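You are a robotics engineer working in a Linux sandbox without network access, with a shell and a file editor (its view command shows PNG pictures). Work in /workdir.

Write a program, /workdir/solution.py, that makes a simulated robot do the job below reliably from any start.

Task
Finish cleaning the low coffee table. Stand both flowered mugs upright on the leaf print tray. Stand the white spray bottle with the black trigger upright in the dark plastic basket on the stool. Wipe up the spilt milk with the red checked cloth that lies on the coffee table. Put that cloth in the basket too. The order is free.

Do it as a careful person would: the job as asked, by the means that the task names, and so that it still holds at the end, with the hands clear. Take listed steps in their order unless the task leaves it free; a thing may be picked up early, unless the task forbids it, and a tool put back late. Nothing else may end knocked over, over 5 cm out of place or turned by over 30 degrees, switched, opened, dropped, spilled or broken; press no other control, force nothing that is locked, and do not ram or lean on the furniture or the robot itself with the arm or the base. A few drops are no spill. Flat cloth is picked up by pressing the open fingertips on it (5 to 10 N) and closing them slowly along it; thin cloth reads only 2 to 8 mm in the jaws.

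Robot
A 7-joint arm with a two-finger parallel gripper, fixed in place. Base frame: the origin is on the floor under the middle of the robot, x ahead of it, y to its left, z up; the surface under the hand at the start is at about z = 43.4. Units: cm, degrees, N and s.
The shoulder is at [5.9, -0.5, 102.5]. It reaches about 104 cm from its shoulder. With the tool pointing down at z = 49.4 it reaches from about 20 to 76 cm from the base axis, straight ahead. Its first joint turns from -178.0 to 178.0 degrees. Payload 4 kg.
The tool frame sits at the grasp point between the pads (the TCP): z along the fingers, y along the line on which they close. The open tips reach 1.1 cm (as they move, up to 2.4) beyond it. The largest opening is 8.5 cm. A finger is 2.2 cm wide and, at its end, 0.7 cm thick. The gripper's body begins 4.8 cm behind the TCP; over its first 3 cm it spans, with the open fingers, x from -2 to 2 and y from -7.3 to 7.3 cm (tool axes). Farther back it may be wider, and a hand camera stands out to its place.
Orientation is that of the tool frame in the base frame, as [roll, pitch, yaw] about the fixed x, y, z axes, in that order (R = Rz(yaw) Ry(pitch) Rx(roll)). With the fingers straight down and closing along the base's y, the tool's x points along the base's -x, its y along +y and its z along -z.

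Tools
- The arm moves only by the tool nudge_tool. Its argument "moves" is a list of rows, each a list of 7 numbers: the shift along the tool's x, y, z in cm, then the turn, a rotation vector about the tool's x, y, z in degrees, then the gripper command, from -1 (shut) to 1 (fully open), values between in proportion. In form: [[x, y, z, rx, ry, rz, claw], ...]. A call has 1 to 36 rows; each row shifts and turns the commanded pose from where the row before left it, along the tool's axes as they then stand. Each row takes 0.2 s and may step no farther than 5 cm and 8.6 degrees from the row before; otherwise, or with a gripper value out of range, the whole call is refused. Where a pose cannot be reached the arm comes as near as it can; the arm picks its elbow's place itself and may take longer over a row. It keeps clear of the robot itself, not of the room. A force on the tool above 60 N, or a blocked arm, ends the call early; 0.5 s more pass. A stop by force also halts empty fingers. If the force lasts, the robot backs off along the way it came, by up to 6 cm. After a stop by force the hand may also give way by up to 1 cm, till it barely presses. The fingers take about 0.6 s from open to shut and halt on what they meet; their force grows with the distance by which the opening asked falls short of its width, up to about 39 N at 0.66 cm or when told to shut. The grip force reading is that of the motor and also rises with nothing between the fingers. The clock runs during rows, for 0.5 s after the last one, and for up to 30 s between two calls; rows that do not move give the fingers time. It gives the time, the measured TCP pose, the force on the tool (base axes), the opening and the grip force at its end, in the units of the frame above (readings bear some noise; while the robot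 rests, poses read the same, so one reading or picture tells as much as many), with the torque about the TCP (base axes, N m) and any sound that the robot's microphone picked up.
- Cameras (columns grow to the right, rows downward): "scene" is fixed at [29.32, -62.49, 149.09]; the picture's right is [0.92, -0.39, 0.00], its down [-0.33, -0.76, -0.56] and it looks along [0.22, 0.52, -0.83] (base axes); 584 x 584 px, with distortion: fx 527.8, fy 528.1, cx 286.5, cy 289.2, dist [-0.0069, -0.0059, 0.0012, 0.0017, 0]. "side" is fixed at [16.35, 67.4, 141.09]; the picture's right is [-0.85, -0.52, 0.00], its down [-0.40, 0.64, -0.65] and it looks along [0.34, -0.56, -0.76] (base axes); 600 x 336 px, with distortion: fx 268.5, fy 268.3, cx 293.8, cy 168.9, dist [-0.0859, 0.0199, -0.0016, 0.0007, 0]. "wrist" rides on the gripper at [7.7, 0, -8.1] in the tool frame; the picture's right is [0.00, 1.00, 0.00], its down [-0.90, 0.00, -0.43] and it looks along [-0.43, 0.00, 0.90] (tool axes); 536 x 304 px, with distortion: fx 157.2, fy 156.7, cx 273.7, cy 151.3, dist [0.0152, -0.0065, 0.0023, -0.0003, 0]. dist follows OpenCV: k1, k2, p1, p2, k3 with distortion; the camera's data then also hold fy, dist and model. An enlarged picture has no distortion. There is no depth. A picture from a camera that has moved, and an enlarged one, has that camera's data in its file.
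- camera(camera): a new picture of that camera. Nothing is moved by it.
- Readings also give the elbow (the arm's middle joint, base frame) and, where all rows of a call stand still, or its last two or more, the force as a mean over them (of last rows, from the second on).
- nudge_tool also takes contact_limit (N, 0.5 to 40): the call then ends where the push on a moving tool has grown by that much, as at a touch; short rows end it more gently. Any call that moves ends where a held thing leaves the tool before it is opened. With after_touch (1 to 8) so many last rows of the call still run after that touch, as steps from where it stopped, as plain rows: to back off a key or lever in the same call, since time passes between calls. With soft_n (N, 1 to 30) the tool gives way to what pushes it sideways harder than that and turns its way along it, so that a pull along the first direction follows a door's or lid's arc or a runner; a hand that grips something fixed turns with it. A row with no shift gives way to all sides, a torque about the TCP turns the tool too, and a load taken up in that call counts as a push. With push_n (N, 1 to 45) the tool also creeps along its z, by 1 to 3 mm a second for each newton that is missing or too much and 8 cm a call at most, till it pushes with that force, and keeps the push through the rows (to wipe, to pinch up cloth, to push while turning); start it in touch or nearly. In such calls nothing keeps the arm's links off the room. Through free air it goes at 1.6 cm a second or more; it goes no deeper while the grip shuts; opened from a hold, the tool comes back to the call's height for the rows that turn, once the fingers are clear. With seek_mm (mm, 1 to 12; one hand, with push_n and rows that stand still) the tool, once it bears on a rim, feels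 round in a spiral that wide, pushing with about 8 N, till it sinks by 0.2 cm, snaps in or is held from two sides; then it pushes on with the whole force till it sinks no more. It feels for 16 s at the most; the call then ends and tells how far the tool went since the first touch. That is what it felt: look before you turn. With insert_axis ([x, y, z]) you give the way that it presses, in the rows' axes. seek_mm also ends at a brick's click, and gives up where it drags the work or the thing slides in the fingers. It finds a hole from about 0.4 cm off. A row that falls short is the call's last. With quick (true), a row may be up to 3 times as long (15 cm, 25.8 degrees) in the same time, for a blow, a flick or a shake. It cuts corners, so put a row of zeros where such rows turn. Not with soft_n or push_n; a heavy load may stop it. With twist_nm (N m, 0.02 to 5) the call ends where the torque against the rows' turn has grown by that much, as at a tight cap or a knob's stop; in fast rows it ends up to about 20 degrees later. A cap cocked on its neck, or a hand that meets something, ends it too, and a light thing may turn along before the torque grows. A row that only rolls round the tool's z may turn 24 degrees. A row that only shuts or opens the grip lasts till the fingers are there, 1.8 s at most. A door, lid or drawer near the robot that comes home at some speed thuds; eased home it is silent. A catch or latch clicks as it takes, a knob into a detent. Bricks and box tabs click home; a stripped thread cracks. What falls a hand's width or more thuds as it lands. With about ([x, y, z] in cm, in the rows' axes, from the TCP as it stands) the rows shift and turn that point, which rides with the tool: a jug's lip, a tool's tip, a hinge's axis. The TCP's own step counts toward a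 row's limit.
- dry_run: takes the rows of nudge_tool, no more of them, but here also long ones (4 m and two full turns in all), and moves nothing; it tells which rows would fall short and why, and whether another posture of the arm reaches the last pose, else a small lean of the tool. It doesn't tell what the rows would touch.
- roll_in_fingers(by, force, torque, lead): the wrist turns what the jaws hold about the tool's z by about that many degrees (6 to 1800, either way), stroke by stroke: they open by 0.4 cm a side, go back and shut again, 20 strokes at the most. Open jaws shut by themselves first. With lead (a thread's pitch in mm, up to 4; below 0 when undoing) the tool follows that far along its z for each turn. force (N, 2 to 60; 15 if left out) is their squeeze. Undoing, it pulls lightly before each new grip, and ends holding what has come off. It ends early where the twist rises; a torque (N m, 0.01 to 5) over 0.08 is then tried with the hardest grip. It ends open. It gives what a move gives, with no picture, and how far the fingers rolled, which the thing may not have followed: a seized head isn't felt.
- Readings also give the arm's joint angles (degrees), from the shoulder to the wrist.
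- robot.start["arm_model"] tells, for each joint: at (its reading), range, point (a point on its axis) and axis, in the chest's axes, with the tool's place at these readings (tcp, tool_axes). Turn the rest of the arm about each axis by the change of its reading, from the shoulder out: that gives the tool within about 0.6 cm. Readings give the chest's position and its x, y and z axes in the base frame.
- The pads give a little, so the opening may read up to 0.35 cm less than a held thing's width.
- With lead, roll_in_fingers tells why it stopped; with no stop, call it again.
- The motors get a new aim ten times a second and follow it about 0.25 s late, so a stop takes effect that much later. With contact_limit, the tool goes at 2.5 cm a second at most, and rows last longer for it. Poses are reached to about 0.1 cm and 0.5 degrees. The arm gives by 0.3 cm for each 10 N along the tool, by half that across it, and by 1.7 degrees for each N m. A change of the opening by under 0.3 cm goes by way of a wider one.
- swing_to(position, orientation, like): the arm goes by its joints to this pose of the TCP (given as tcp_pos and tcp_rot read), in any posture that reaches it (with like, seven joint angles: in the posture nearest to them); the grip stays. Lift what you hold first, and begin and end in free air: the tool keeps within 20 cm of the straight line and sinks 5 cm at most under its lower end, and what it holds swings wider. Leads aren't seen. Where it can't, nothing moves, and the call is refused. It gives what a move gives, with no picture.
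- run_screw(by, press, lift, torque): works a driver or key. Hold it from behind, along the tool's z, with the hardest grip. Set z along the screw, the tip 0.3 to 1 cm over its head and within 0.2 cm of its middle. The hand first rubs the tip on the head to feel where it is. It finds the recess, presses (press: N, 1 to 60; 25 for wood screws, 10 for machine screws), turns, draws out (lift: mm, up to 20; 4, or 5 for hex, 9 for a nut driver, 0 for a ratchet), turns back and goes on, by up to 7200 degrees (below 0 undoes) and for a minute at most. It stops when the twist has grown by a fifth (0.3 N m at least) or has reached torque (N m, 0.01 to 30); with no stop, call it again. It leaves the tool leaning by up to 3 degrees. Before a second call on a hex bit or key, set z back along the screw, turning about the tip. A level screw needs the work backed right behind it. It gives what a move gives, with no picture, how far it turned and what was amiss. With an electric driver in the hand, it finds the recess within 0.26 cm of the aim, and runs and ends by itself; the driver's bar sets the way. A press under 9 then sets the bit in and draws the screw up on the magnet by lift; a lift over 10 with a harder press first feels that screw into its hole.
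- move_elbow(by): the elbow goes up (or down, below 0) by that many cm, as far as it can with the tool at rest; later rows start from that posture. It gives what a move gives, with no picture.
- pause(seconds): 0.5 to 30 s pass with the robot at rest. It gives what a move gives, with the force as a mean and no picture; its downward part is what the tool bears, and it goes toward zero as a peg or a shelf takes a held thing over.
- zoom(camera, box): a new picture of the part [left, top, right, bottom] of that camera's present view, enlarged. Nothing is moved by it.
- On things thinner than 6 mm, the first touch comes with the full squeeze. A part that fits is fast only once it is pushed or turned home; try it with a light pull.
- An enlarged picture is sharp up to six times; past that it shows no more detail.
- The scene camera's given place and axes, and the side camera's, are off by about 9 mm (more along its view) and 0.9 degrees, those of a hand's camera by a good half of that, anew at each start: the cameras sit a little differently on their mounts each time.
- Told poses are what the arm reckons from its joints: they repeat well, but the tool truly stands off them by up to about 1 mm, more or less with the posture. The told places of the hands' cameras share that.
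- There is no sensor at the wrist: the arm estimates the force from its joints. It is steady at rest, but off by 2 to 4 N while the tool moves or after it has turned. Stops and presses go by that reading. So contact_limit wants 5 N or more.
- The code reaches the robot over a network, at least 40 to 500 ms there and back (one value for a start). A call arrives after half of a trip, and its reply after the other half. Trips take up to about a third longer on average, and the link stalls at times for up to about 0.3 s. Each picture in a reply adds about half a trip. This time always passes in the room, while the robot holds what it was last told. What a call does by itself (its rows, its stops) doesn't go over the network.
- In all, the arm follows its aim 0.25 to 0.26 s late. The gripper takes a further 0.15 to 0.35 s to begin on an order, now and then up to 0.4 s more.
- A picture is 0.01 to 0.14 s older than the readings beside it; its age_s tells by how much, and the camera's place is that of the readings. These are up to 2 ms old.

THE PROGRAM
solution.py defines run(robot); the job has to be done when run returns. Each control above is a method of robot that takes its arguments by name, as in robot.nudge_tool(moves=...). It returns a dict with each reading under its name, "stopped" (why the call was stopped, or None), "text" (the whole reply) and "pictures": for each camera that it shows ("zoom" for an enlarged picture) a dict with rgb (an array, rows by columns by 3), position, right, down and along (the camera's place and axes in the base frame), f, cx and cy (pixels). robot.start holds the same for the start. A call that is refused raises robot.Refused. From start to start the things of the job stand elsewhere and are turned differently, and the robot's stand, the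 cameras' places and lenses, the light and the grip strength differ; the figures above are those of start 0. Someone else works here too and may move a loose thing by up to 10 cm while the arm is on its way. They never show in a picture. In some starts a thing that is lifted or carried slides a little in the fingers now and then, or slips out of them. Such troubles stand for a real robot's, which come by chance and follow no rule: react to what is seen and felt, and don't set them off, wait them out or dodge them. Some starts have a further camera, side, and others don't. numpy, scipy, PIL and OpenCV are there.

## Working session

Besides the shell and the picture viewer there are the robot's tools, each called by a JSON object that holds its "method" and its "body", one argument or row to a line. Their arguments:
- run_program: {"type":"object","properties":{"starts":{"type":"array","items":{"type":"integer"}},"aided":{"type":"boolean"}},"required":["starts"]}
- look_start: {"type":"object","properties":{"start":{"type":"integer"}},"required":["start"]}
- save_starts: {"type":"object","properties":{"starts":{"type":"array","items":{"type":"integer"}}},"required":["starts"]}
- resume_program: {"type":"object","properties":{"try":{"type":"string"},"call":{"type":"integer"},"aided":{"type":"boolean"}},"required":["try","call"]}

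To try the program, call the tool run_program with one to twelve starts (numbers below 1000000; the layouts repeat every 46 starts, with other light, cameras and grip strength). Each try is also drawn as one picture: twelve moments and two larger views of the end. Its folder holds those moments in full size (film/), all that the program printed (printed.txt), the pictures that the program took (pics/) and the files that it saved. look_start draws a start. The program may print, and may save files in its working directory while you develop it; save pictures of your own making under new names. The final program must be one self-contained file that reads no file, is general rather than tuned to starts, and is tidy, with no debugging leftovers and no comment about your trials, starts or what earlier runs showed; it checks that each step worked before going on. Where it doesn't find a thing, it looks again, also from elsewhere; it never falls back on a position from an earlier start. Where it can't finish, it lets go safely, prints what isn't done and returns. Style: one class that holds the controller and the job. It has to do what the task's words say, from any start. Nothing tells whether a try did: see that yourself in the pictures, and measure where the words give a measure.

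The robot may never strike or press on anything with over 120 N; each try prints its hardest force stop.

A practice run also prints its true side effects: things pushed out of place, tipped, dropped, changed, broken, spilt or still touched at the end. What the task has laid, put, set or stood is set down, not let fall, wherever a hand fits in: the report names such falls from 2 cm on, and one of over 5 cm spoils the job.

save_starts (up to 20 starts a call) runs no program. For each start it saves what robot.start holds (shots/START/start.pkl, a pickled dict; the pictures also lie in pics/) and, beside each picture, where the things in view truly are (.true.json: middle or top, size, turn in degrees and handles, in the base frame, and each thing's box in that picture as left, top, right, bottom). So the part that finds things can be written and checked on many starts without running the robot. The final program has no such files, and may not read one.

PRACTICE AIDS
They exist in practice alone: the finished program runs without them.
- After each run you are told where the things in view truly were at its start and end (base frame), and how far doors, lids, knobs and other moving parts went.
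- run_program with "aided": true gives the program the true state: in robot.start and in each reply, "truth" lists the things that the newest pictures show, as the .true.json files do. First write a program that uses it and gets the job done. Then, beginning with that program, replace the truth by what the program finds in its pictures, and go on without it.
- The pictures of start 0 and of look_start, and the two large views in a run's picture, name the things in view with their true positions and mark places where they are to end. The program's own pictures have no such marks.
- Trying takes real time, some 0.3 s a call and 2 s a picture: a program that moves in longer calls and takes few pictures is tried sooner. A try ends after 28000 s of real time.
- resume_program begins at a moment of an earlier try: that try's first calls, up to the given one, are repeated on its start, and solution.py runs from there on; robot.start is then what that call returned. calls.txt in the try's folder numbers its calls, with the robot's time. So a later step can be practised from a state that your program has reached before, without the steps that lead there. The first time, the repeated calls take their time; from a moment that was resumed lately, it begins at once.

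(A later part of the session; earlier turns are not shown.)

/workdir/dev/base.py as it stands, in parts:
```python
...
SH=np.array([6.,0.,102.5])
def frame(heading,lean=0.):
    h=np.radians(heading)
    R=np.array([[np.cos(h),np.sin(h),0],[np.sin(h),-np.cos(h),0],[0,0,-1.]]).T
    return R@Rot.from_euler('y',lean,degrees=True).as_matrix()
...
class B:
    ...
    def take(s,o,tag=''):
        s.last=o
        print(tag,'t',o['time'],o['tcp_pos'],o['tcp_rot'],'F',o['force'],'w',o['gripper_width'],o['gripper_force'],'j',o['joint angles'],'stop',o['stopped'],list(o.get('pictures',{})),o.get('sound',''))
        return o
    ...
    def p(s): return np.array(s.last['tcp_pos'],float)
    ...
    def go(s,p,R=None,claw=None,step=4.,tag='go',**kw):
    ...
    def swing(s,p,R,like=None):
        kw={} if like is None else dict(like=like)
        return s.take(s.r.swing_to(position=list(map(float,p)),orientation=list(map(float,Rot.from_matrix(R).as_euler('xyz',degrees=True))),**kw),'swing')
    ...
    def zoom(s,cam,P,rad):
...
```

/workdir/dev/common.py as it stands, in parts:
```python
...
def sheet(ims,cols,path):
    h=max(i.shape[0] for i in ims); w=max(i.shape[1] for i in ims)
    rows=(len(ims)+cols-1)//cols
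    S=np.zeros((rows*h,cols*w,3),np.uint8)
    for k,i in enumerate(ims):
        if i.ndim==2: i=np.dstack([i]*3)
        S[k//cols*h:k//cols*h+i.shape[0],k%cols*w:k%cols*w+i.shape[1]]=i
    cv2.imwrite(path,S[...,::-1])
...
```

View /workdir/dev/a.png

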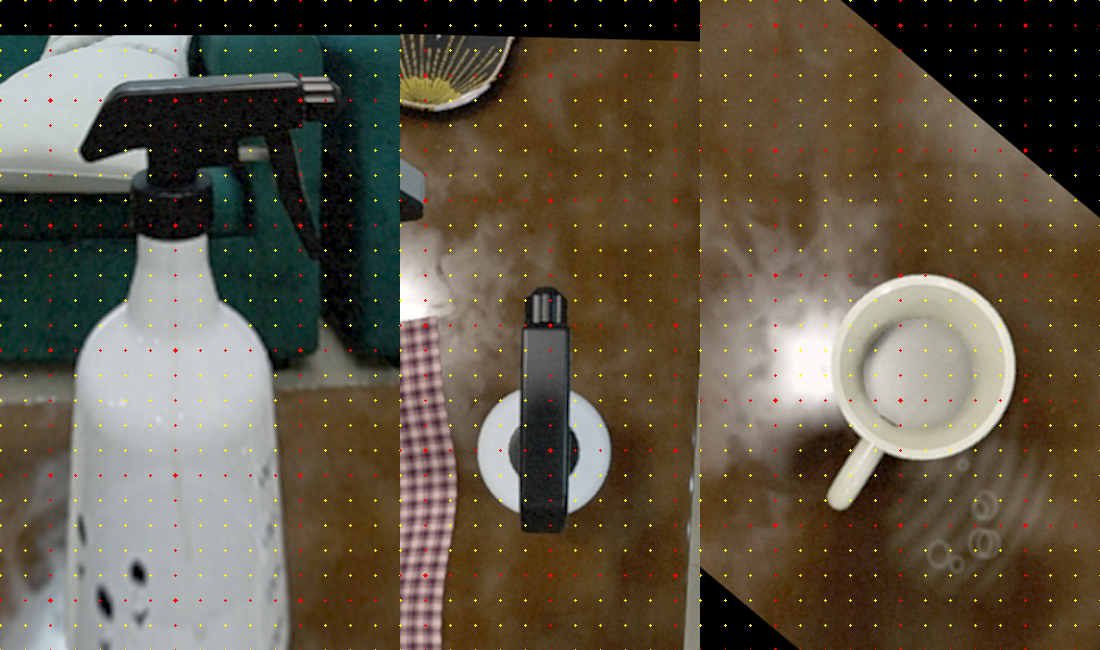

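{"method": "run_program", "body": {
  "starts": [2],
  "aided": true
}}

```text
start 2: the program ran to its end; ended at 37 s after 18 calls; force stops 0; side effects: cloth is still touched; cloth was laid on the spill, not wiped over it; picture: runs/004_start2/film.png
truly, at the start (base frame, cm): flowered mug middle [49.6, 47.3, 47.7], turned 169.0 degrees; leaf print tray top [73.3, 42.2, 43.7], turned 78.0 degrees; flowered mug middle [47.8, 32.1, 47.7], turned -41.0 degrees; spray bottle middle [77.0, 7.3, 52.0], turned -90.0 degrees; plastic basket top [62.9, -32.4, 45.3], turned 14.0 degrees; checked cloth middle [57.2, 4.8, 43.5], its own corners [[43.8, 18.5, 43.5], [43.4, -7.5, 43.5], [69.7, -8.3, 43.5], [70.1, 17.8, 43.5]], 100% lying open; plastic basket middle [62.9, -32.4, 50.7], turned 14.0 degrees
truly, at the end (base frame, cm): flowered mug middle [49.6, 47.3, 47.7], turned 169.0 degrees; leaf print tray top [73.3, 42.2, 43.7], turned 78.0 degrees; flowered mug middle [47.8, 32.1, 47.7], turned -41.0 degrees; spray bottle middle [77.0, 7.3, 52.0], turned -90.0 degrees; plastic basket top [62.9, -32.4, 45.3], turned 14.0 degrees; checked cloth middle [52.7, 3.8, 61.2], its own corners [[49.2, 3.4, 52.4], [48.0, 0.1, 54.3], [58.2, 2.1, 54.5], [57.9, 2.5, 54.2]], 17% lying open; plastic basket middle [62.9, -32.4, 50.7], turned 14.0 degrees; spray head middle [77.0, 8.1, 54.6], turned -90.0 degrees; black spray nozzle middle [77.0, 13.2, 64.0], turned to 90.0 degrees (shut 0.0, open 90.0); black spray trigger middle [77.0, 12.1, 60.6], turned to -0.0 degrees (shut 0.0, open 22.0)
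truly, parts that move: black spray nozzle turns from 0 (shut) to 90 (open) degrees: 90 at the start, 90 to 90 on the way, 90 at the end; black spray trigger turns from 0 (shut) to 22 (open) degrees: -0 at the start, -0 to -0 on the way, -0 at the end
, 52.1], [64.2, 4.9, 52.6], [63.3, 5.4, 52.1]], 'lies_open': 0.18}]
go t 25.6 [37.79, 3.77, 67.42] [180.0, -0.2, 0.1] F [1.5, 1.1, -1.4] w 0.2 36.9 j [6.6, 49.5, 0.1, 130.6, 12.0, -0.3, -18.5] stop None [] 
go t 28.6 [37.81, 3.81, 49.98] [180.0, -0.1, 0.1] F [-0.7, 2.5, 0.9] w 0.2 36.6 j [9.7, 78.3, 3.6, 118.8, 11.7, -17.6, -20.1] stop None [] 
go t 31.3 [37.81, 3.82, 46.68] [180.0, -0.2, 0.0] F [-0.2, -0.9, 2.6] w 0.2 36.8 j [9.9, 83.2, 3.6, 115.1, 11.1, -18.8, -19.9] stop stopped in row 11: the force on the tool changed by as much as was asked; the commanded pose now lies on the row's line, as far along as the tool got [] 
time: 31.3
tcp_pos: [37.81, 3.82, 46.68]
tcp_rot: [180.0, -0.2, 0.0]
force: [-0.2, -0.9, 2.6]
moment: [0.09, -0.09, -0.1]
gripper_width: 0.2
gripper_force: 36.8
joint angles: [9.9, 83.2, 3.6, 115.1, 11.1, -18.8, -19.9]
elbow: [47.32, 6.61, 107.38]
joints allow a turn about the tool's z of: [280.0, -290.0]
chest position: [0.01, 0.01, 102.5]
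chest axes: [[1.0, 0.0, 0.0], [0.0, 1.0, 0.0], [0.0, 0.0, 1.0]]
stopped in row 11: the force on the tool changed by as much as was asked; the commanded pose now lies on the row's line, as far along as the tool got
zoom scene [100, 251, 312, 463] (584, 584, 3) 1307.7 513.9 105.8 None
[{'name': 'checked cloth', 'centre': [37.6, 4.4, 44.8], 'corners': [[46.9, 2.8, 43.5], [45.8, 7.5, 44.1], [29.9, 6.5, 44.0], [29.9, -1.3, 43.7]], 'top_z': 47.9, 'own_corners': [[33.6, 4.4, 43.5], [31.8, 0.6, 43.5], [44.2, 3.7, 43.5], [43.1, 4.2, 43.5]], 'lies_open': 0.21}]
go t 34.4 [37.67, 3.78, 68.57] [180.0, -0.1, 0.1] F [0.2, 0.3, -4.1] w 0.2 37.1 j [6.3, 47.5, -0.4, 131.0, 12.0, 1.5, -18.4] stop None [] 
go t 36.5 [52.7, 3.79, 68.65] [180.0, 0.0, 0.1] F [-0.6, 0.6, -1.4] w 0.2 36.5 j [0.5, 53.0, -6.0, 102.0, 11.0, 25.6, -14.0] stop None [] 
zoom scene [118, 237, 329, 447] (584, 584, 3) 1315.0 466.7 146.2 None
[{'name': 'checked cloth', 'centre': [52.7, 3.5, 61.2], 'corners': [[58.5, 0.2, 56.1], [56.6, 7.7, 58.7], [45.2, 5.2, 59.9], [48.3, -2.7, 56.2]], 'top_z': 69.5, 'own_corners': [[49.8, 2.2, 52.6], [48.7, -0.8, 54.4], [57.5, 2.2, 54.5], [57.0, 2.6, 54.3]], 'lies_open': 0.16}]
zoom side [228, 104, 347, 224] (332, 600, 3) 820.9 317.5 179.3 None
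[{'name': 'checked cloth', 'centre': [52.8, 3.7, 61.2], 'corners': [[58.8, 0.0, 56.2], [57.9, 7.3, 58.6], [45.8, 6.0, 59.7], [47.8, -2.2, 56.0]], 'top_z': 69.6, 'own_corners': [[49.5, 2.8, 52.5], [48.3, -0.2, 54.3], [58.2, 2.1, 54.4], [57.9, 2.5, 54.2]], 'lies_open': 0.17}]
```

```bash
cd /workdir; grep -E "^(go|pinch|swing)" runs/004_start2/printed.txt | cut -c1-230 | head -6; cat > dev/show.py <<'E'
import sys
from common import *
run=glob.glob(f'/workdir/runs/{sys.argv[1]}*')[0]
fs=sorted(glob.glob(run+'/pics/*.png'))
lo,hi=int(sys.argv[2]),int(sys.argv[3]);w=int(sys.argv[4]) if len(sys.argv)>4 else 450
fs=[f for f in fs if lo<=int(os.path.basename(f).split('_')[0])<=hi]
ims=[]
for f in fs:
    i=cv2.imread(f)[...,::-1];i=cv2.resize(i,None,fx=w/i.shape[1],fy=w/i.shape[1],interpolation=cv2.INTER_AREA)
    i=(255*(i/255.)**0.75).astype(np.uint8)
    cv2.putText(i,os.path.basename(f)[:-4],(3,14),0,.5,(255,255,0),1);ims.append(i)
sheet(ims,int(sys.argv[5]) if len(sys.argv)>5 else 4,'/workdir/dev/a.png')
E
cd dev; python3 show.py 004 1 100 420
```

```text
swing t 8.0 [45.03, 10.04, 75.05] [179.7, -10.0, -0.1] F [-2.1, -2.7, -0.6] w 8.52 0.0 j [19.8, 38.1, 4.3, 125.0, 3.8, 7.5, -20.5] stop None [] 
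go t 10.4 [57.12, 4.97, 47.88] [-179.8, 0.3, 0.1] F [-1.3, -4.0, 0.1] w 8.52 0.1 j [2.4, 81.8, -4.8, 80.0, 13.9, 19.0, -16.2] stop None [] 
go t 13.2 [57.37, 4.87, 44.64] [-179.9, 0.1, 0.1] F [-0.3, 2.7, 1.9] w 8.52 0.3 j [2.5, 86.1, -4.5, 76.0, 13.8, 18.5, -15.9] stop stopped in row 11: the force on the tool changed by as much as was asked; the commanded pose now lie
pinch t 19.8 [57.61, 4.77, 45.94] [-179.9, -0.8, 0.1] F [0.8, -0.8, 7.0] w 0.2 37.0 j [2.7, 84.3, -4.1, 78.1, 13.7, 17.3, -16.1] stop None [] 
go t 22.8 [57.44, 4.8, 67.42] [-179.9, -0.1, 0.1] F [-1.3, 3.5, -2.0] w 0.2 36.7 j [0.8, 57.6, -7.1, 91.4, 11.5, 31.5, -14.4] stop None [] 
go t 25.6 [37.79, 3.77, 67.42] [180.0, -0.2, 0.1] F [1.5, 1.1, -1.4] w 0.2 36.9 j [6.6, 49.5, 0.1, 130.6, 12.0, -0.3, -18.5] stop None [] 
```

View /workdir/dev/a.png

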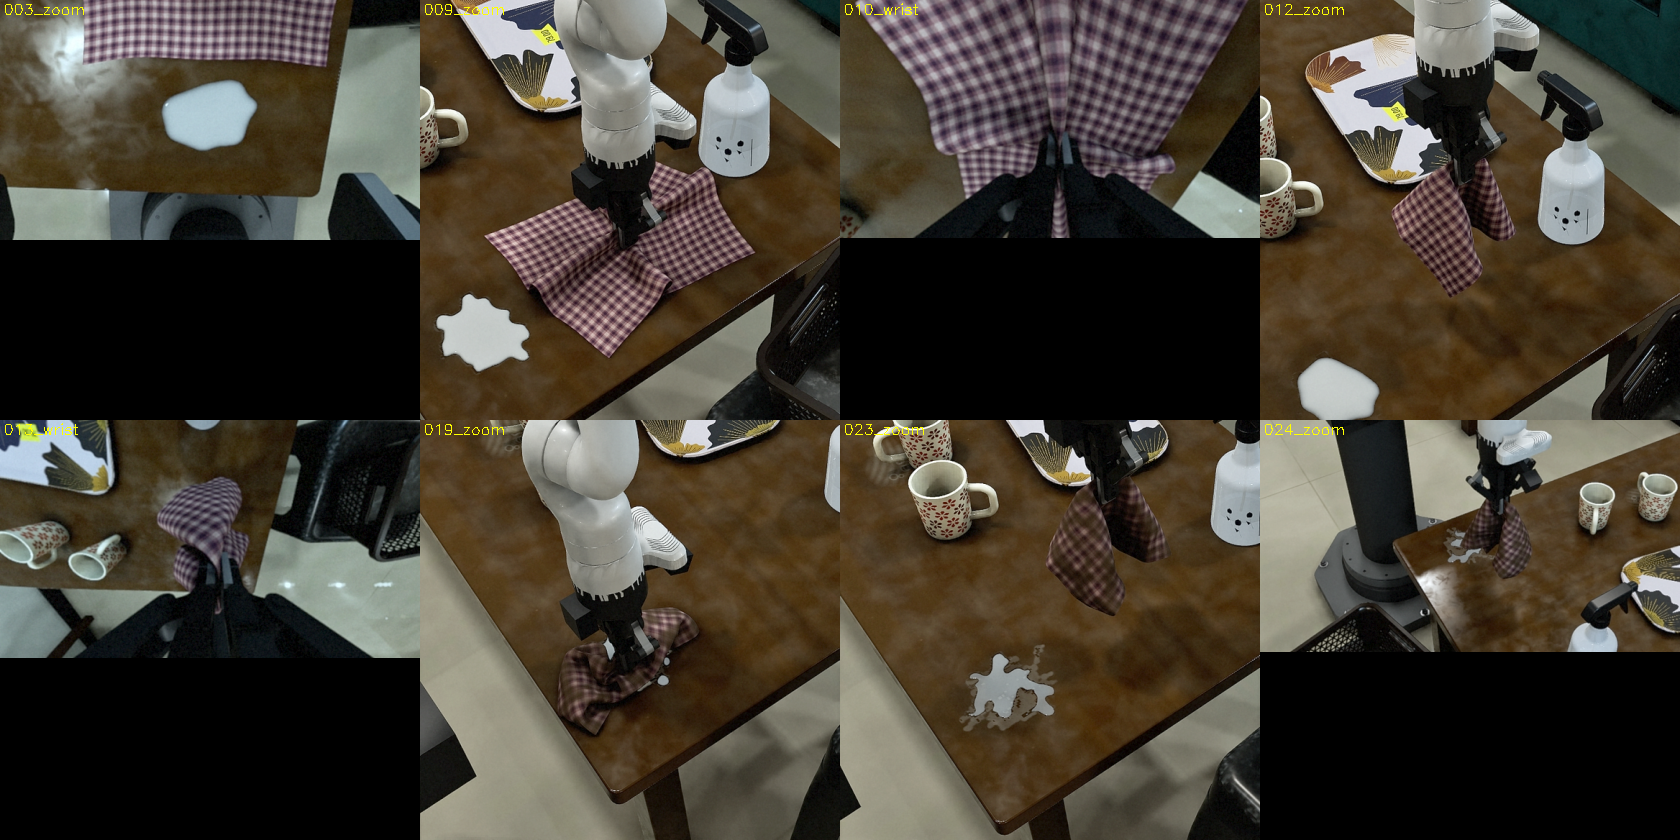

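```bash
cd /workdir && cat runs/004_start2/calls.txt | tr '\n' ';'; cat dev/base.py > solution.py; cat >> solution.py <<'E'
def run(robot):
    print(robot.start.keys())
    robot.start['pictures']={c:robot.camera(camera=c)['pictures'][c] for c in('scene','wrist')}
    b=B(robot)
    milk=np.array([37.7,2.8,43.4])
    def path(pts,**kw):
        cur=b.p[:2];rows=[]
        for q in pts:
            n=int(np.ceil(np.linalg.norm(q-cur)/1.2))
            for i in range(n): rows.append([*map(float,b.R.T@np.r_[(q-cur)/n,0]),0,0,0,-1])
            cur=q
        for i in range(0,len(rows),36):
            b.take(robot.nudge_tool(moves=rows[i:i+36],**kw),'wipe')
            b.zoom('scene',milk,20)
    th=np.linspace(0,8*np.pi,100)
    pts=milk[:2]+np.minimum(th/(6*np.pi),1)[:,None]*5*np.c_[np.cos(th),np.sin(th)]
    path(list(pts)+[milk[:2]+[14,0]],push_n=6)
    b.go(b.p+[0,0,22],step=2)
    b.go(b.p+[5,0,0],step=2)
    b.zoom('scene',milk+[3,0,0],16)
    R=frame(0,0)
    b.go([33,-10,72],R,step=2)
    b.zoom('wrist',milk+[3,0,0],14)
E
```

```text
1 8.0 s swing_to;2 8.1 s zoom;3 10.4 s nudge_tool;4 13.2 s nudge_tool;5 19.8 s nudge_tool;6 19.8 s zoom;7 20.0 s camera;8 22.8 s nudge_tool;9 22.8 s zoom;10 23.0 s camera;11 25.6 s nudge_tool;12 28.6 s nudge_tool;13 31.3 s nudge_tool;14 31.4 s zoom;15 34.4 s nudge_tool;16 36.5 s nudge_tool;17 36.6 s zoom;18 36.7 s zoom;
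```

{"method": "resume_program", "body": {
  "try": "004_start2",
  "call": 13,
  "aided": true
}}

```text
start 2: the program ran to its end; ended at 69 s after 15 calls; force stops 0; side effects: cloth is still touched; picture: runs/005_start2/film.png
truly, at the start (base frame, cm): flowered mug middle [49.6, 47.3, 47.7], turned 169.0 degrees; leaf print tray top [73.3, 42.2, 43.7], turned 78.0 degrees; flowered mug middle [47.8, 32.1, 47.7], turned -41.0 degrees; spray bottle middle [77.0, 7.3, 52.0], turned -90.0 degrees; plastic basket top [62.9, -32.4, 45.3], turned 14.0 degrees; checked cloth middle [57.2, 4.8, 43.5], its own corners [[43.8, 18.5, 43.5], [43.4, -7.5, 43.5], [69.7, -8.3, 43.5], [70.1, 17.8, 43.5]], 100% lying open; plastic basket middle [62.9, -32.4, 50.7], turned 14.0 degrees
truly, at the end (base frame, cm): flowered mug middle [49.6, 47.3, 47.7], turned 169.0 degrees; leaf print tray top [73.3, 42.2, 43.7], turned 78.0 degrees; flowered mug middle [47.8, 32.1, 47.7], turned -41.0 degrees; spray bottle middle [77.0, 7.3, 52.0], turned -90.0 degrees; plastic basket top [62.9, -32.4, 45.3], turned 14.0 degrees; checked cloth middle [32.6, -9.9, 64.5], its own corners [[28.7, -10.8, 56.0], [28.2, -15.3, 58.6], [40.8, -10.3, 57.7], [38.7, -9.9, 56.9]], 16% lying open; plastic basket middle [62.9, -32.4, 50.7], turned 14.0 degrees
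truly, parts that move: black spray nozzle turns from 0 (shut) to 90 (open) degrees: 90 at the start, 90 to 90 on the way, 90 at the end; black spray trigger turns from 0 (shut) to 22 (open) degrees: -0 at the start, -0 to -0 on the way, -0 at the end
dict_keys(['stopped', 'text', 'time', 'tcp_pos', 'tcp_rot', 'force', 'moment', 'gripper_width', 'gripper_force', 'joint angles', 'elbow', "joints allow a turn about the tool's z of", 'chest position', 'chest axes', 'stopped in row 11', 'truth', 'pictures', 'arm_model'])
wipe t 39.3 [35.95, 4.2, 46.16] [-179.8, -0.6, 0.2] F [2.3, 0.0, 4.7] w 0.2 36.3 j [11.0, 85.0, 3.7, 117.5, 9.7, -23.4, -19.5] stop None [] 
zoom scene [123, 282, 297, 456] (584, 584, 3) 1593.6 548.8 24.8 None
wipe t 47.2 [40.07, -1.2, 46.11] [179.8, 0.2, 0.0] F [-2.9, -1.4, 5.6] w 0.2 36.7 j [1.6, 83.1, 4.3, 111.0, 16.6, -14.4, -17.2] stop None [] 
zoom scene [123, 282, 297, 456] (584, 584, 3) 1593.6 548.8 24.8 None
wipe t 55.1 [33.03, 0.69, 46.1] [-179.7, 0.0, 0.2] F [-3.8, 3.3, 5.8] w 0.2 36.4 j [7.0, 87.1, 6.2, 121.6, 13.3, -29.4, -18.1] stop None [] 
zoom scene [123, 282, 297, 456] (584, 584, 3) 1593.6 548.8 24.8 None
wipe t 61.6 [51.43, 2.81, 46.1] [-180.0, 0.1, 0.1] F [-4.0, 1.6, 7.1] w 0.2 36.8 j [1.9, 82.2, -2.1, 90.6, 16.1, 7.6, -18.0] stop None [] 
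zoom scene [123, 282, 297, 456] (584, 584, 3) 1593.6 548.8 24.8 None
go t 64.5 [51.45, 2.74, 67.87] [-179.9, -0.1, 0.1] F [-0.5, 0.3, -2.9] w 0.2 37.1 j [-1.2, 53.2, -6.7, 104.7, 14.0, 22.8, -15.6] stop None [] 
go t 65.7 [56.45, 2.78, 67.85] [180.0, 0.0, 0.1] F [-1.6, -1.6, -3.2] w 0.2 36.7 j [-2.0, 56.5, -8.0, 93.9, 13.1, 30.5, -13.8] stop None [] 
zoom scene [152, 293, 290, 431] (584, 584, 3) 2011.4 569.2 -15.3 None
go t 69.2 [32.88, -10.0, 72.0] [180.0, -0.2, 0.0] F [0.3, -1.0, -1.4] w 0.2 36.9 j [-21.8, 40.8, -1.4, 137.1, 22.9, 2.1, -2.1] stop None [] 
zoom wrist [146, 9, 279, 142] (306, 536, 3) 361.2 407.7 327.7 None
```

```bash
cd /workdir/dev; python3 show.py 005 3 100 420
```

```text
(no output)
```

View /workdir/dev/a.png

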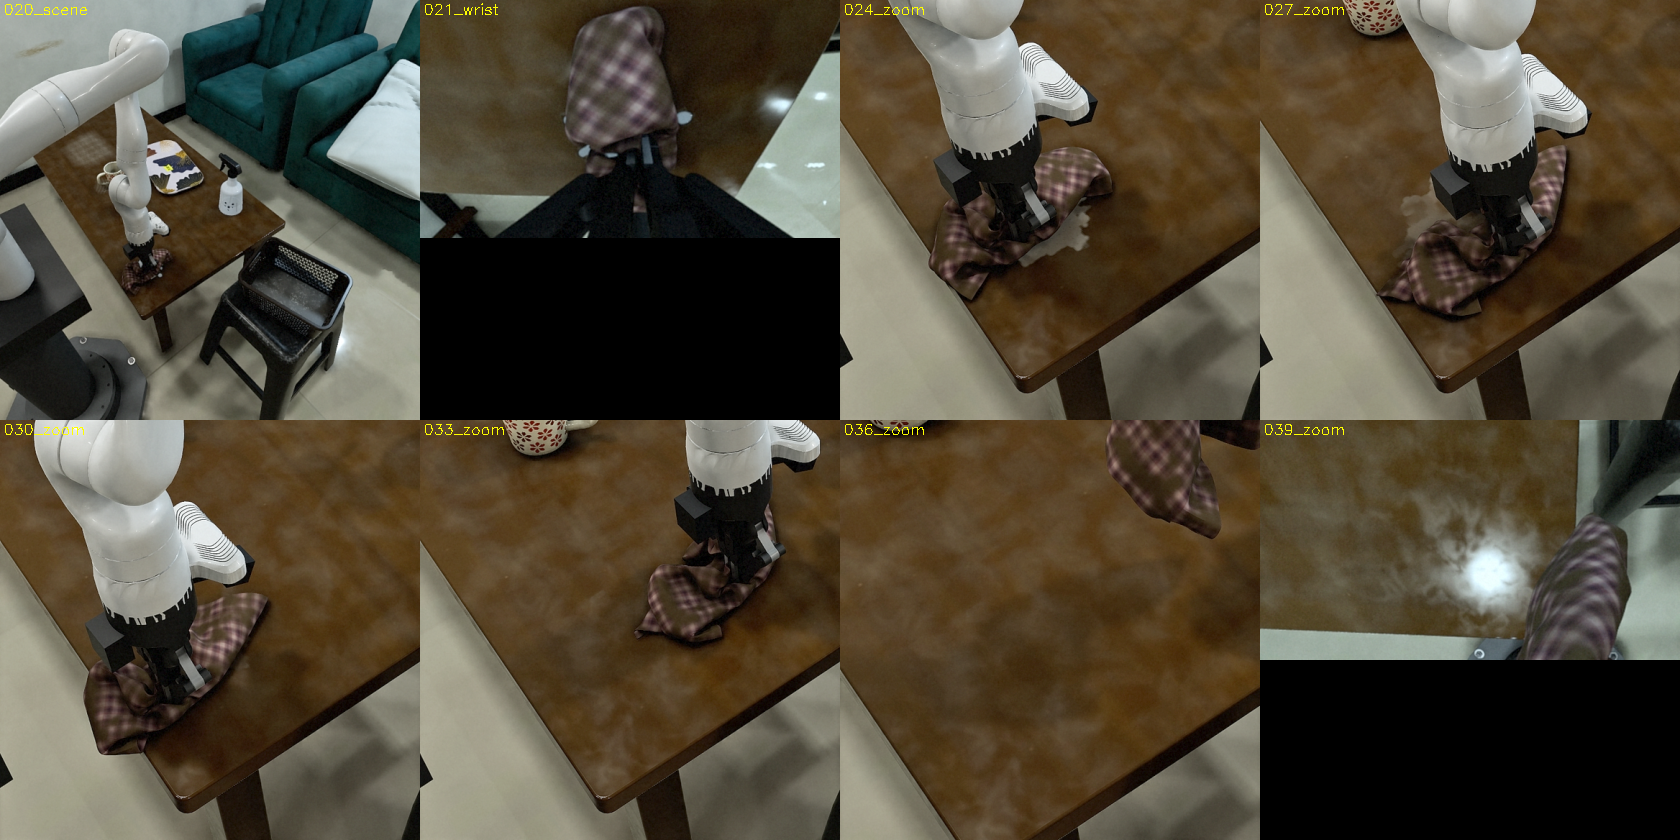

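```bash
cd /workdir
cat dev/base.py > solution.py; cat >> solution.py <<'E'
def reach(p,R):
    d=np.linalg.norm(p-31*R[:,2]-SH)
    return 27<d<72
def run(robot):
    b=B(robot);D=[]
    T=robot.start['truth']
    get=lambda n:[t for t in T if t['name']==n]
    def keep(tag,o,name='zoom'):
        if o: D.append(dict(tag=tag,pic=o['pictures'][name],p=b.p,R=b.R,w=b.last['gripper_width'],truth=o['truth']))
    for c in robot.start['pictures']: keep('start_'+c,robot.start,c)
    def polar(p): return np.hypot(p[0]-6,p[1]),np.degrees(np.arctan2(p[1],p[0]-6))
    def at(r,a,z): return np.array([6+r*np.cos(np.radians(a)),r*np.sin(np.radians(a)),z])
    def arc(p,R):
        (r0,a0),(r1,a1)=polar(b.p),polar(p)
        if abs(a1-a0)>50:
            b.go(at(max(45,(r0+r1)/2),(a0+a1)/2,max(p[2],b.p[2])),frame((a0+a1)/2,15))
        b.go(p,R)
    az=np.array([-72,-36,0,36,72])
    if b.p[1]>0: az=-az
    b.swing(at(55,az[0],92),frame(az[0],15),like=[float(az[0]),25,0,95,0,40,0])
    for a in az:
        b.go(at(55,a,92),frame(a,15))
        keep('survey',robot.camera(camera='wrist'),'wrist')
    for c in('scene','side'): keep('late_'+c,robot.camera(camera=c),c)
    def look(tag,P,zc,rad,dh=0):
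        P=np.array(P,float);r,a=polar(P)
        best=None
        for lean in range(0,41,4):
            for dr in range(-24,25,2):
                R=frame(a+dh,lean);p=at(r+dr,a,zc)-R@[7.7,0,-8.1]
                c=abs(lean-12)*.25+abs(dr)
                if reach(p,R) and polar(p)[0]>30 and(best is None or c<best[0]): best=c,p,R
        arc(best[1],best[2])
        keep(tag,b.zoom('wrist',P,rad))
    mugs=sorted(get('flowered mug'),key=lambda t:abs(polar(t['centre'])[0]-55))
    ax=lambda t:np.r_[np.array(t['centre'][:2])-1.95*np.array([np.cos(np.radians(t['yaw'])),np.sin(np.radians(t['yaw']))]),51.9]
    for dh in(-80,0,80): look('cal',ax(mugs[0]),81,10,dh)
    look('mug',ax(mugs[1]),81,13)
    t=get('leaf print tray')[0];look('tray',t.get('top',t.get('centre')),85,23)
    look('bottle',np.r_[get('spray bottle')[0]['centre'][:2],60],90,14)
    look('cloth',get('checked cloth')[0]['centre'],90,28)
    t=get('plastic basket')[0];look('basket',np.r_[t.get('top',t.get('centre'))[:2],56.5],90,20)
    pickle.dump(D,open('data.pkl','wb'))
E
```

```text
(no output)
```

{"method": "run_program", "body": {
  "starts": [1,3,4,5,9,12,15,17,18,22,23,34],
  "aided": true
}}

```text
start 1: the program ran to its end; ended at 50 s after 31 calls; force stops 0; side effects: none; picture: runs/006_start1/film.png
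truly, at the start (base frame, cm): flowered mug middle [67.3, -17.5, 47.7], turned -119.0 degrees; leaf print tray top [34.0, -20.8, 43.7], turned -87.0 degrees; flowered mug middle [75.0, 3.1, 47.7], turned -157.0 degrees; spray bottle middle [26.2, 20.0, 52.0], turned 90.0 degrees; plastic basket top [47.8, 50.1, 45.3], turned 92.0 degrees; checked cloth middle [52.8, 15.2, 43.5], its own corners [[66.2, 1.5, 43.5], [66.6, 27.5, 43.5], [40.3, 28.3, 43.5], [39.9, 2.2, 43.5]], 100% lying open; plastic basket middle [47.8, 50.1, 50.7], turned 92.0 degrees; leaf print tray middle [34.0, -20.8, 44.2], turned -87.0 degrees
truly, at the end (base frame, cm): flowered mug middle [67.3, -17.5, 47.7], turned -119.0 degrees; leaf print tray top [34.0, -20.8, 43.7], turned -87.0 degrees; flowered mug middle [75.0, 3.1, 47.7], turned -157.0 degrees; spray bottle middle [26.2, 20.0, 52.0], turned 90.0 degrees; plastic basket top [47.8, 50.1, 45.3], turned 92.0 degrees; checked cloth middle [52.8, 15.2, 43.5], its own corners [[66.2, 1.5, 43.5], [66.6, 27.5, 43.5], [40.3, 28.3, 43.5], [39.9, 2.2, 43.5]], 100% lying open; plastic basket middle [47.8, 50.1, 50.7], turned 92.0 degrees; spray head middle [26.2, 19.2, 54.6], turned 90.0 degrees; black spray nozzle middle [26.2, 14.1, 64.0], turned to 90.0 degrees (shut 0.0, open 90.0); black spray trigger middle [26.2, 15.2, 60.6], turned to -0.0 degrees (shut 0.0, open 22.0)
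truly, parts that move: black spray nozzle turns from 0 (shut) to 90 (open) degrees: 90 at the start, 90 to 90 on the way, 90 at the end; black spray trigger turns from 0 (shut) to 22 (open) degrees: -0 at the start, -0 to -0 on the way, -0 at the end
 [5.5, -1.6, 4.9] w 8.51 0.0 j [-39.7, 29.4, -5.5, 94.4, 4.7, 41.2, -3.6] stop None [] 
go t 14.4 [61.07, 0.04, 91.95] [179.6, -14.7, 0.0] F [4.7, -0.4, 6.8] w 8.51 0.0 j [-9.7, 30.8, -15.0, 92.9, 12.6, 43.0, -10.5] stop None [] 
go t 17.0 [50.32, 32.32, 92.16] [-179.9, -15.4, 36.2] F [3.9, -2.0, 6.7] w 8.51 0.0 j [19.6, 31.6, -24.9, 93.6, 19.8, 43.2, -16.0] stop None [] 
go t 19.6 [23.1, 52.23, 92.01] [179.8, -14.9, 72.0] F [4.0, -2.0, 6.0] w 8.51 0.0 j [51.4, 33.5, -31.9, 92.8, 26.2, 45.4, -21.2] stop None [] 
go t 22.7 [56.53, 30.92, 91.85] [-179.5, -14.9, 31.3] F [1.2, 1.3, 8.0] w 8.51 0.1 j [17.8, 36.7, -22.2, 84.1, 18.2, 47.4, -13.6] stop None [] 
go t 26.5 [68.81, -9.85, 71.7] [-179.7, -12.0, -94.2] F [1.3, 1.1, 4.9] w 8.51 0.0 j [3.9, 64.9, 16.2, 62.5, -3.2, 53.6, -89.2] stop None [] 
zoom wrist [220, 57, 330, 168] (306, 536, 3) 432.5 264.2 260.0 None
go t 29.5 [62.55, -14.54, 71.47] [179.9, -12.0, -14.1] F [4.6, 0.8, 7.5] w 8.51 0.1 j [-21.0, 54.4, -10.8, 90.9, 20.9, 24.5, -16.8] stop None [] 
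zoom wrist [217, 58, 328, 169] (306, 536, 3) 432.5 271.1 257.4 None
go t 32.3 [65.77, -21.19, 71.58] [179.9, -12.0, 65.5] F [3.1, 1.1, 5.7] w 8.51 0.0 j [-43.2, 72.7, -45.3, 61.2, 36.7, 58.9, 70.7] stop None [] 
zoom wrist [218, 57, 329, 168] (306, 536, 3) 432.5 268.4 260.0 None
go t 34.8 [70.9, 3.66, 71.41] [179.9, -11.9, 3.2] F [3.2, -1.5, 8.1] w 8.51 0.1 j [-3.6, 60.6, -13.2, 74.7, 20.0, 34.9, -14.1] stop None [] 
zoom wrist [202, 40, 346, 185] (306, 536, 3) 331.4 267.3 235.1 None
go t 38.7 [32.16, -19.33, 75.84] [-179.9, -8.0, -36.6] F [4.1, -1.0, 6.2] w 8.51 0.0 j [-37.3, 33.6, -0.8, 137.3, 18.3, 1.1, -18.2] stop None [] 
zoom wrist [185, 29, 363, 207] (306, 536, 3) 270.3 267.3 210.6 None
go t 41.1 [50.89, 3.27, 80.47] [-180.0, -14.7, 4.3] F [4.3, -1.9, 7.1] w 8.51 0.0 j [-3.1, 32.7, -9.6, 119.5, 21.6, 14.4, -20.4] stop None [] 
go t 43.3 [29.12, 22.95, 80.37] [179.8, -12.3, 44.3] F [4.1, -1.8, 5.8] w 8.51 0.0 j [42.1, 24.4, -3.5, 139.6, 25.5, 4.1, -26.0] stop None [] 
zoom wrist [203, 95, 344, 235] (306, 536, 3) 344.4 268.2 123.7 None
go t 46.1 [47.32, 13.54, 80.42] [-179.9, -12.1, 18.3] F [3.3, -0.7, 6.5] w 8.51 0.1 j [8.8, 32.5, -12.4, 119.6, 22.3, 17.7, -20.9] stop None [] 
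zoom wrist [177, 16, 372, 211] (306, 536, 3) 246.9 266.5 212.6 None
go t 49.4 [44.16, 45.64, 80.45] [180.0, -11.6, 50.1] F [3.1, -2.0, 7.9] w 8.51 0.0 j [38.0, 47.8, -20.8, 86.3, 25.2, 38.6, -19.2] stop None [] 
zoom wrist [176, 16, 370, 209] (306, 536, 3) 249.3 268.9 214.8 None

start 3: the program ran to its end; ended at 51 s after 30 calls; force stops 0; side effects: none; picture: runs/006_start3/film.png
truly, at the start (base frame, cm): flowered mug middle [55.1, 11.0, 47.7], turned 150.0 degrees; leaf print tray top [81.2, -18.0, 43.7], turned 128.0 degrees; flowered mug middle [40.5, -31.9, 47.7], turned -42.0 degrees; spray bottle middle [50.4, -51.4, 52.0], turned -135.0 degrees; plastic basket top [7.0, -70.1, 45.3], turned 42.0 degrees; checked cloth middle [30.1, -43.5, 43.6], its own corners [[30.9, -24.7, 43.5], [11.7, -42.3, 43.5], [29.7, -61.5, 43.5], [48.1, -43.3, 43.5]], 100% lying open; plastic basket middle [7.0, -70.1, 50.7], turned 42.0 degrees; black spray nozzle middle [54.6, -47.2, 64.0], turned to 90.0 degrees (shut 0.0, open 90.0); black spray trigger middle [53.8, -48.0, 60.6], turned to -0.0 degrees (shut 0.0, open 22.0)
truly, at the end (base frame, cm): flowered mug middle [55.1, 11.0, 47.7], turned 150.0 degrees; leaf print tray top [81.2, -18.0, 43.7], turned 128.0 degrees; flowered mug middle [40.5, -31.9, 47.7], turned -42.0 degrees; spray bottle middle [50.4, -51.4, 52.0], turned -135.0 degrees; plastic basket top [7.0, -70.1, 45.3], turned 42.0 degrees; checked cloth middle [30.1, -43.5, 43.6], its own corners [[30.9, -24.7, 43.5], [11.7, -42.3, 43.5], [29.7, -61.5, 43.5], [48.1, -43.3, 43.5]], 100% lying open; plastic basket middle [7.0, -70.1, 50.7], turned 42.0 degrees
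truly, parts that move: black spray nozzle turns from 0 (shut) to 90 (open) degrees: 90 at the start, 90 to 90 on the way, 90 at the end; black spray trigger turns from 0 (shut) to 22 (open) degrees: -0 at the start, -0 to -0 on the way, -0 at the end
.0 j [-70.4, 29.5, 2.8, 93.6, -2.8, 42.1, 2.5] stop None [] 
go t 11.9 [50.47, -32.34, 91.89] [-180.0, -15.0, -36.0] F [-1.8, 3.3, -2.5] w 8.53 0.1 j [-40.8, 29.8, -6.9, 93.8, 5.4, 41.7, -4.3] stop None [] 
go t 14.4 [60.91, 0.06, 91.93] [179.8, -14.8, -0.1] F [-2.1, 2.6, -3.5] w 8.53 0.0 j [-10.7, 30.7, -16.2, 93.3, 13.3, 42.8, -11.1] stop None [] 
go t 17.6 [50.44, 32.34, 92.19] [-180.0, -15.1, 36.2] F [-2.8, 3.1, -2.7] w 8.53 0.0 j [19.3, 31.9, -25.6, 93.1, 20.6, 43.9, -16.6] stop None [] 
go t 20.0 [23.05, 52.32, 92.08] [180.0, -14.9, 71.8] F [-0.9, 2.1, -1.8] w 8.53 0.1 j [50.1, 34.0, -34.1, 92.7, 27.8, 45.9, -22.7] stop None [] 
go t 23.0 [43.54, 37.5, 92.03] [-179.7, -15.2, 45.0] F [-3.5, 3.5, -4.1] w 8.53 0.1 j [24.9, 30.5, -29.2, 97.1, 22.6, 42.2, -18.8] stop None [] 
go t 26.7 [54.7, 15.36, 71.53] [179.9, -12.3, -69.0] F [-2.3, 2.5, -1.9] w 8.53 0.0 j [32.3, 53.2, 12.3, 93.4, 4.2, 35.0, -97.2] stop None [] 
zoom wrist [217, 59, 328, 170] (306, 536, 3) 432.5 271.1 254.7 None
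go t 30.3 [51.07, 8.9, 71.4] [-179.9, -11.9, 11.0] F [-3.1, 3.8, -2.4] w 8.53 0.0 j [6.3, 46.4, -6.5, 116.6, 40.3, 6.9, -39.0] stop None [] 
zoom wrist [217, 57, 329, 169] (306, 536, 3) 428.9 269.7 257.8 None
go t 33.2 [56.94, 4.11, 71.51] [179.8, -12.3, 91.4] F [-2.2, 3.0, -1.9] w 8.53 0.1 j [-32.2, 68.1, -54.4, 92.0, 53.2, 48.3, 53.6] stop None [] 
zoom wrist [217, 58, 328, 169] (306, 536, 3) 432.5 271.1 257.4 None
go t 37.4 [34.65, -26.54, 71.56] [179.8, -12.1, -42.8] F [-2.0, 3.8, -3.5] w 8.53 0.1 j [-38.7, 43.4, 5.6, 130.0, 33.7, -6.3, -34.4] stop None [] 
zoom wrist [201, 40, 345, 185] (306, 536, 3) 331.4 269.3 235.1 None
go t 41.0 [75.59, -16.73, 75.55] [-179.9, -12.2, -13.7] F [-2.5, 3.3, -3.4] w 8.53 0.0 j [-22.5, 65.8, -23.1, 55.2, 26.8, 51.0, -14.0] stop None [] 
zoom wrist [183, 24, 363, 204] (306, 536, 3) 267.1 268.9 216.6 None
go t 44.6 [46.68, -46.91, 80.67] [179.7, -12.1, -48.7] F [-2.5, 3.4, -2.4] w 8.53 0.1 j [-59.3, 49.7, -18.6, 80.7, 22.4, 40.9, -16.0] stop None [] 
zoom wrist [198, 38, 348, 188] (306, 536, 3) 320.5 269.3 231.3 None
go t 47.2 [27.29, -38.39, 80.47] [179.9, -12.0, -61.1] F [-2.0, 2.4, -2.7] w 8.53 0.0 j [-69.7, 32.7, -11.8, 118.8, 21.4, 18.2, -20.4] stop None [] 
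zoom wrist [175, 16, 370, 211] (306, 536, 3) 246.9 269.7 212.6 None
go t 50.5 [7.02, -64.25, 80.45] [179.9, -12.0, -89.4] F [-2.0, 2.0, -2.6] w 8.53 0.0 j [-95.8, 51.4, -12.9, 75.3, 15.2, 42.9, -10.7] stop None [] 
zoom wrist [177, 16, 370, 210] (306, 536, 3) 248.1 268.1 213.7 None

start 4: the program ran to its end; ended at 46 s after 31 calls; force stops 0; side effects: none; picture: runs/006_start4/film.png
truly, at the start (base frame, cm): flowered mug middle [74.1, 18.8, 47.7], turned -126.0 degrees; leaf print tray top [58.9, -9.1, 43.7], turned 130.0 degrees; flowered mug middle [61.1, 37.8, 47.7], turned -78.0 degrees; spray bottle middle [20.4, 26.2, 52.0], turned 135.0 degrees; plastic basket top [0.1, 72.5, 45.3], turned 48.0 degrees; checked cloth middle [26.7, 48.1, 43.5], its own corners [[45.8, 47.9, 43.5], [27.6, 66.5, 43.5], [8.5, 48.5, 43.5], [26.7, 29.8, 43.5]], 100% lying open; plastic basket middle [0.1, 72.5, 50.7], turned 48.0 degrees; spray head middle [21.0, 25.7, 54.6], turned 135.0 degrees; black spray nozzle middle [24.6, 22.0, 64.0], turned to 90.0 degrees (shut 0.0, open 90.0); black spray trigger middle [23.8, 22.8, 60.6], turned to -0.0 degrees (shut 0.0, open 22.0)
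truly, at the end (base frame, cm): flowered mug middle [74.1, 18.8, 47.7], turned -126.0 degrees; leaf print tray top [58.9, -9.1, 43.7], turned 130.0 degrees; flowered mug middle [61.1, 37.8, 47.7], turned -78.0 degrees; spray bottle middle [20.4, 26.2, 52.0], turned 135.0 degrees; plastic basket top [0.1, 72.5, 45.3], turned 48.0 degrees; checked cloth middle [26.7, 48.1, 43.5], its own corners [[45.8, 47.9, 43.5], [27.6, 66.5, 43.5], [8.5, 48.5, 43.5], [26.7, 29.8, 43.5]], 100% lying open; plastic basket middle [0.1, 72.5, 50.7], turned 48.0 degrees
truly, parts that move: black spray nozzle turns from 0 (shut) to 90 (open) degrees: 90 at the start, 90 to 90 on the way, 90 at the end; black spray trigger turns from 0 (shut) to 22 (open) degrees: -0 at the start, -0 to -0 on the way, -0 at the end
0, -14.8, 36.0] F [1.7, -0.5, 0.3] w 8.52 0.0 j [41.5, 29.4, 8.6, 93.9, -6.9, 42.4, 6.0] stop None [] 
go t 12.3 [60.9, -0.07, 92.2] [-179.9, -15.3, -0.2] F [2.0, -0.7, -0.8] w 8.52 0.1 j [13.3, 29.7, 20.4, 94.7, -16.1, 42.8, 13.6] stop None [] 
go t 14.9 [50.36, -32.27, 92.1] [179.9, -15.0, -35.7] F [3.4, 0.3, 0.7] w 8.52 0.0 j [-17.6, 30.7, 28.2, 94.7, -21.9, 44.4, 18.8] stop None [] 
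go t 17.4 [22.86, -52.14, 92.19] [-179.8, -14.9, -72.4] F [3.1, -0.8, 1.0] w 8.52 0.0 j [-48.0, 32.3, 37.6, 94.9, -29.2, 46.6, 24.3] stop None [] 
go t 21.4 [64.6, -16.37, 91.8] [179.2, -14.7, -15.7] F [2.1, 0.8, -0.8] w 8.52 0.0 j [-1.2, 37.8, 24.3, 81.5, -19.3, 49.6, 13.9] stop None [] 
go t 25.2 [56.27, 43.82, 71.6] [-179.8, -12.3, -43.9] F [2.4, -0.7, 0.9] w 8.52 0.0 j [60.7, 72.3, 39.2, 52.8, -28.1, 62.6, -76.8] stop None [] 
zoom wrist [218, 58, 328, 168] (306, 536, 3) 436.4 269.7 259.6 None
go t 28.1 [56.02, 36.28, 71.55] [180.0, -12.3, 36.0] F [1.8, 0.4, 0.2] w 8.52 0.0 j [39.3, 56.2, 6.2, 83.9, -10.8, 28.1, 8.7] stop None [] 
zoom wrist [218, 59, 328, 169] (306, 536, 3) 436.4 269.7 257.0 None
go t 31.1 [63.21, 34.44, 71.36] [-179.6, -12.3, 116.1] F [2.6, -0.1, 0.3] w 8.52 0.1 j [17.8, 71.6, -21.6, 49.4, 9.3, 61.3, 86.6] stop None [] 
zoom wrist [219, 58, 330, 170] (306, 536, 3) 428.9 265.7 255.1 None
go t 34.6 [69.72, 18.76, 71.61] [-179.9, -12.2, 16.4] F [2.6, -1.1, -0.3] w 8.52 0.1 j [20.1, 60.7, 7.8, 72.0, -11.6, 35.8, 8.1] stop None [] 
zoom wrist [202, 43, 345, 186] (306, 536, 3) 335.9 268.3 231.8 None
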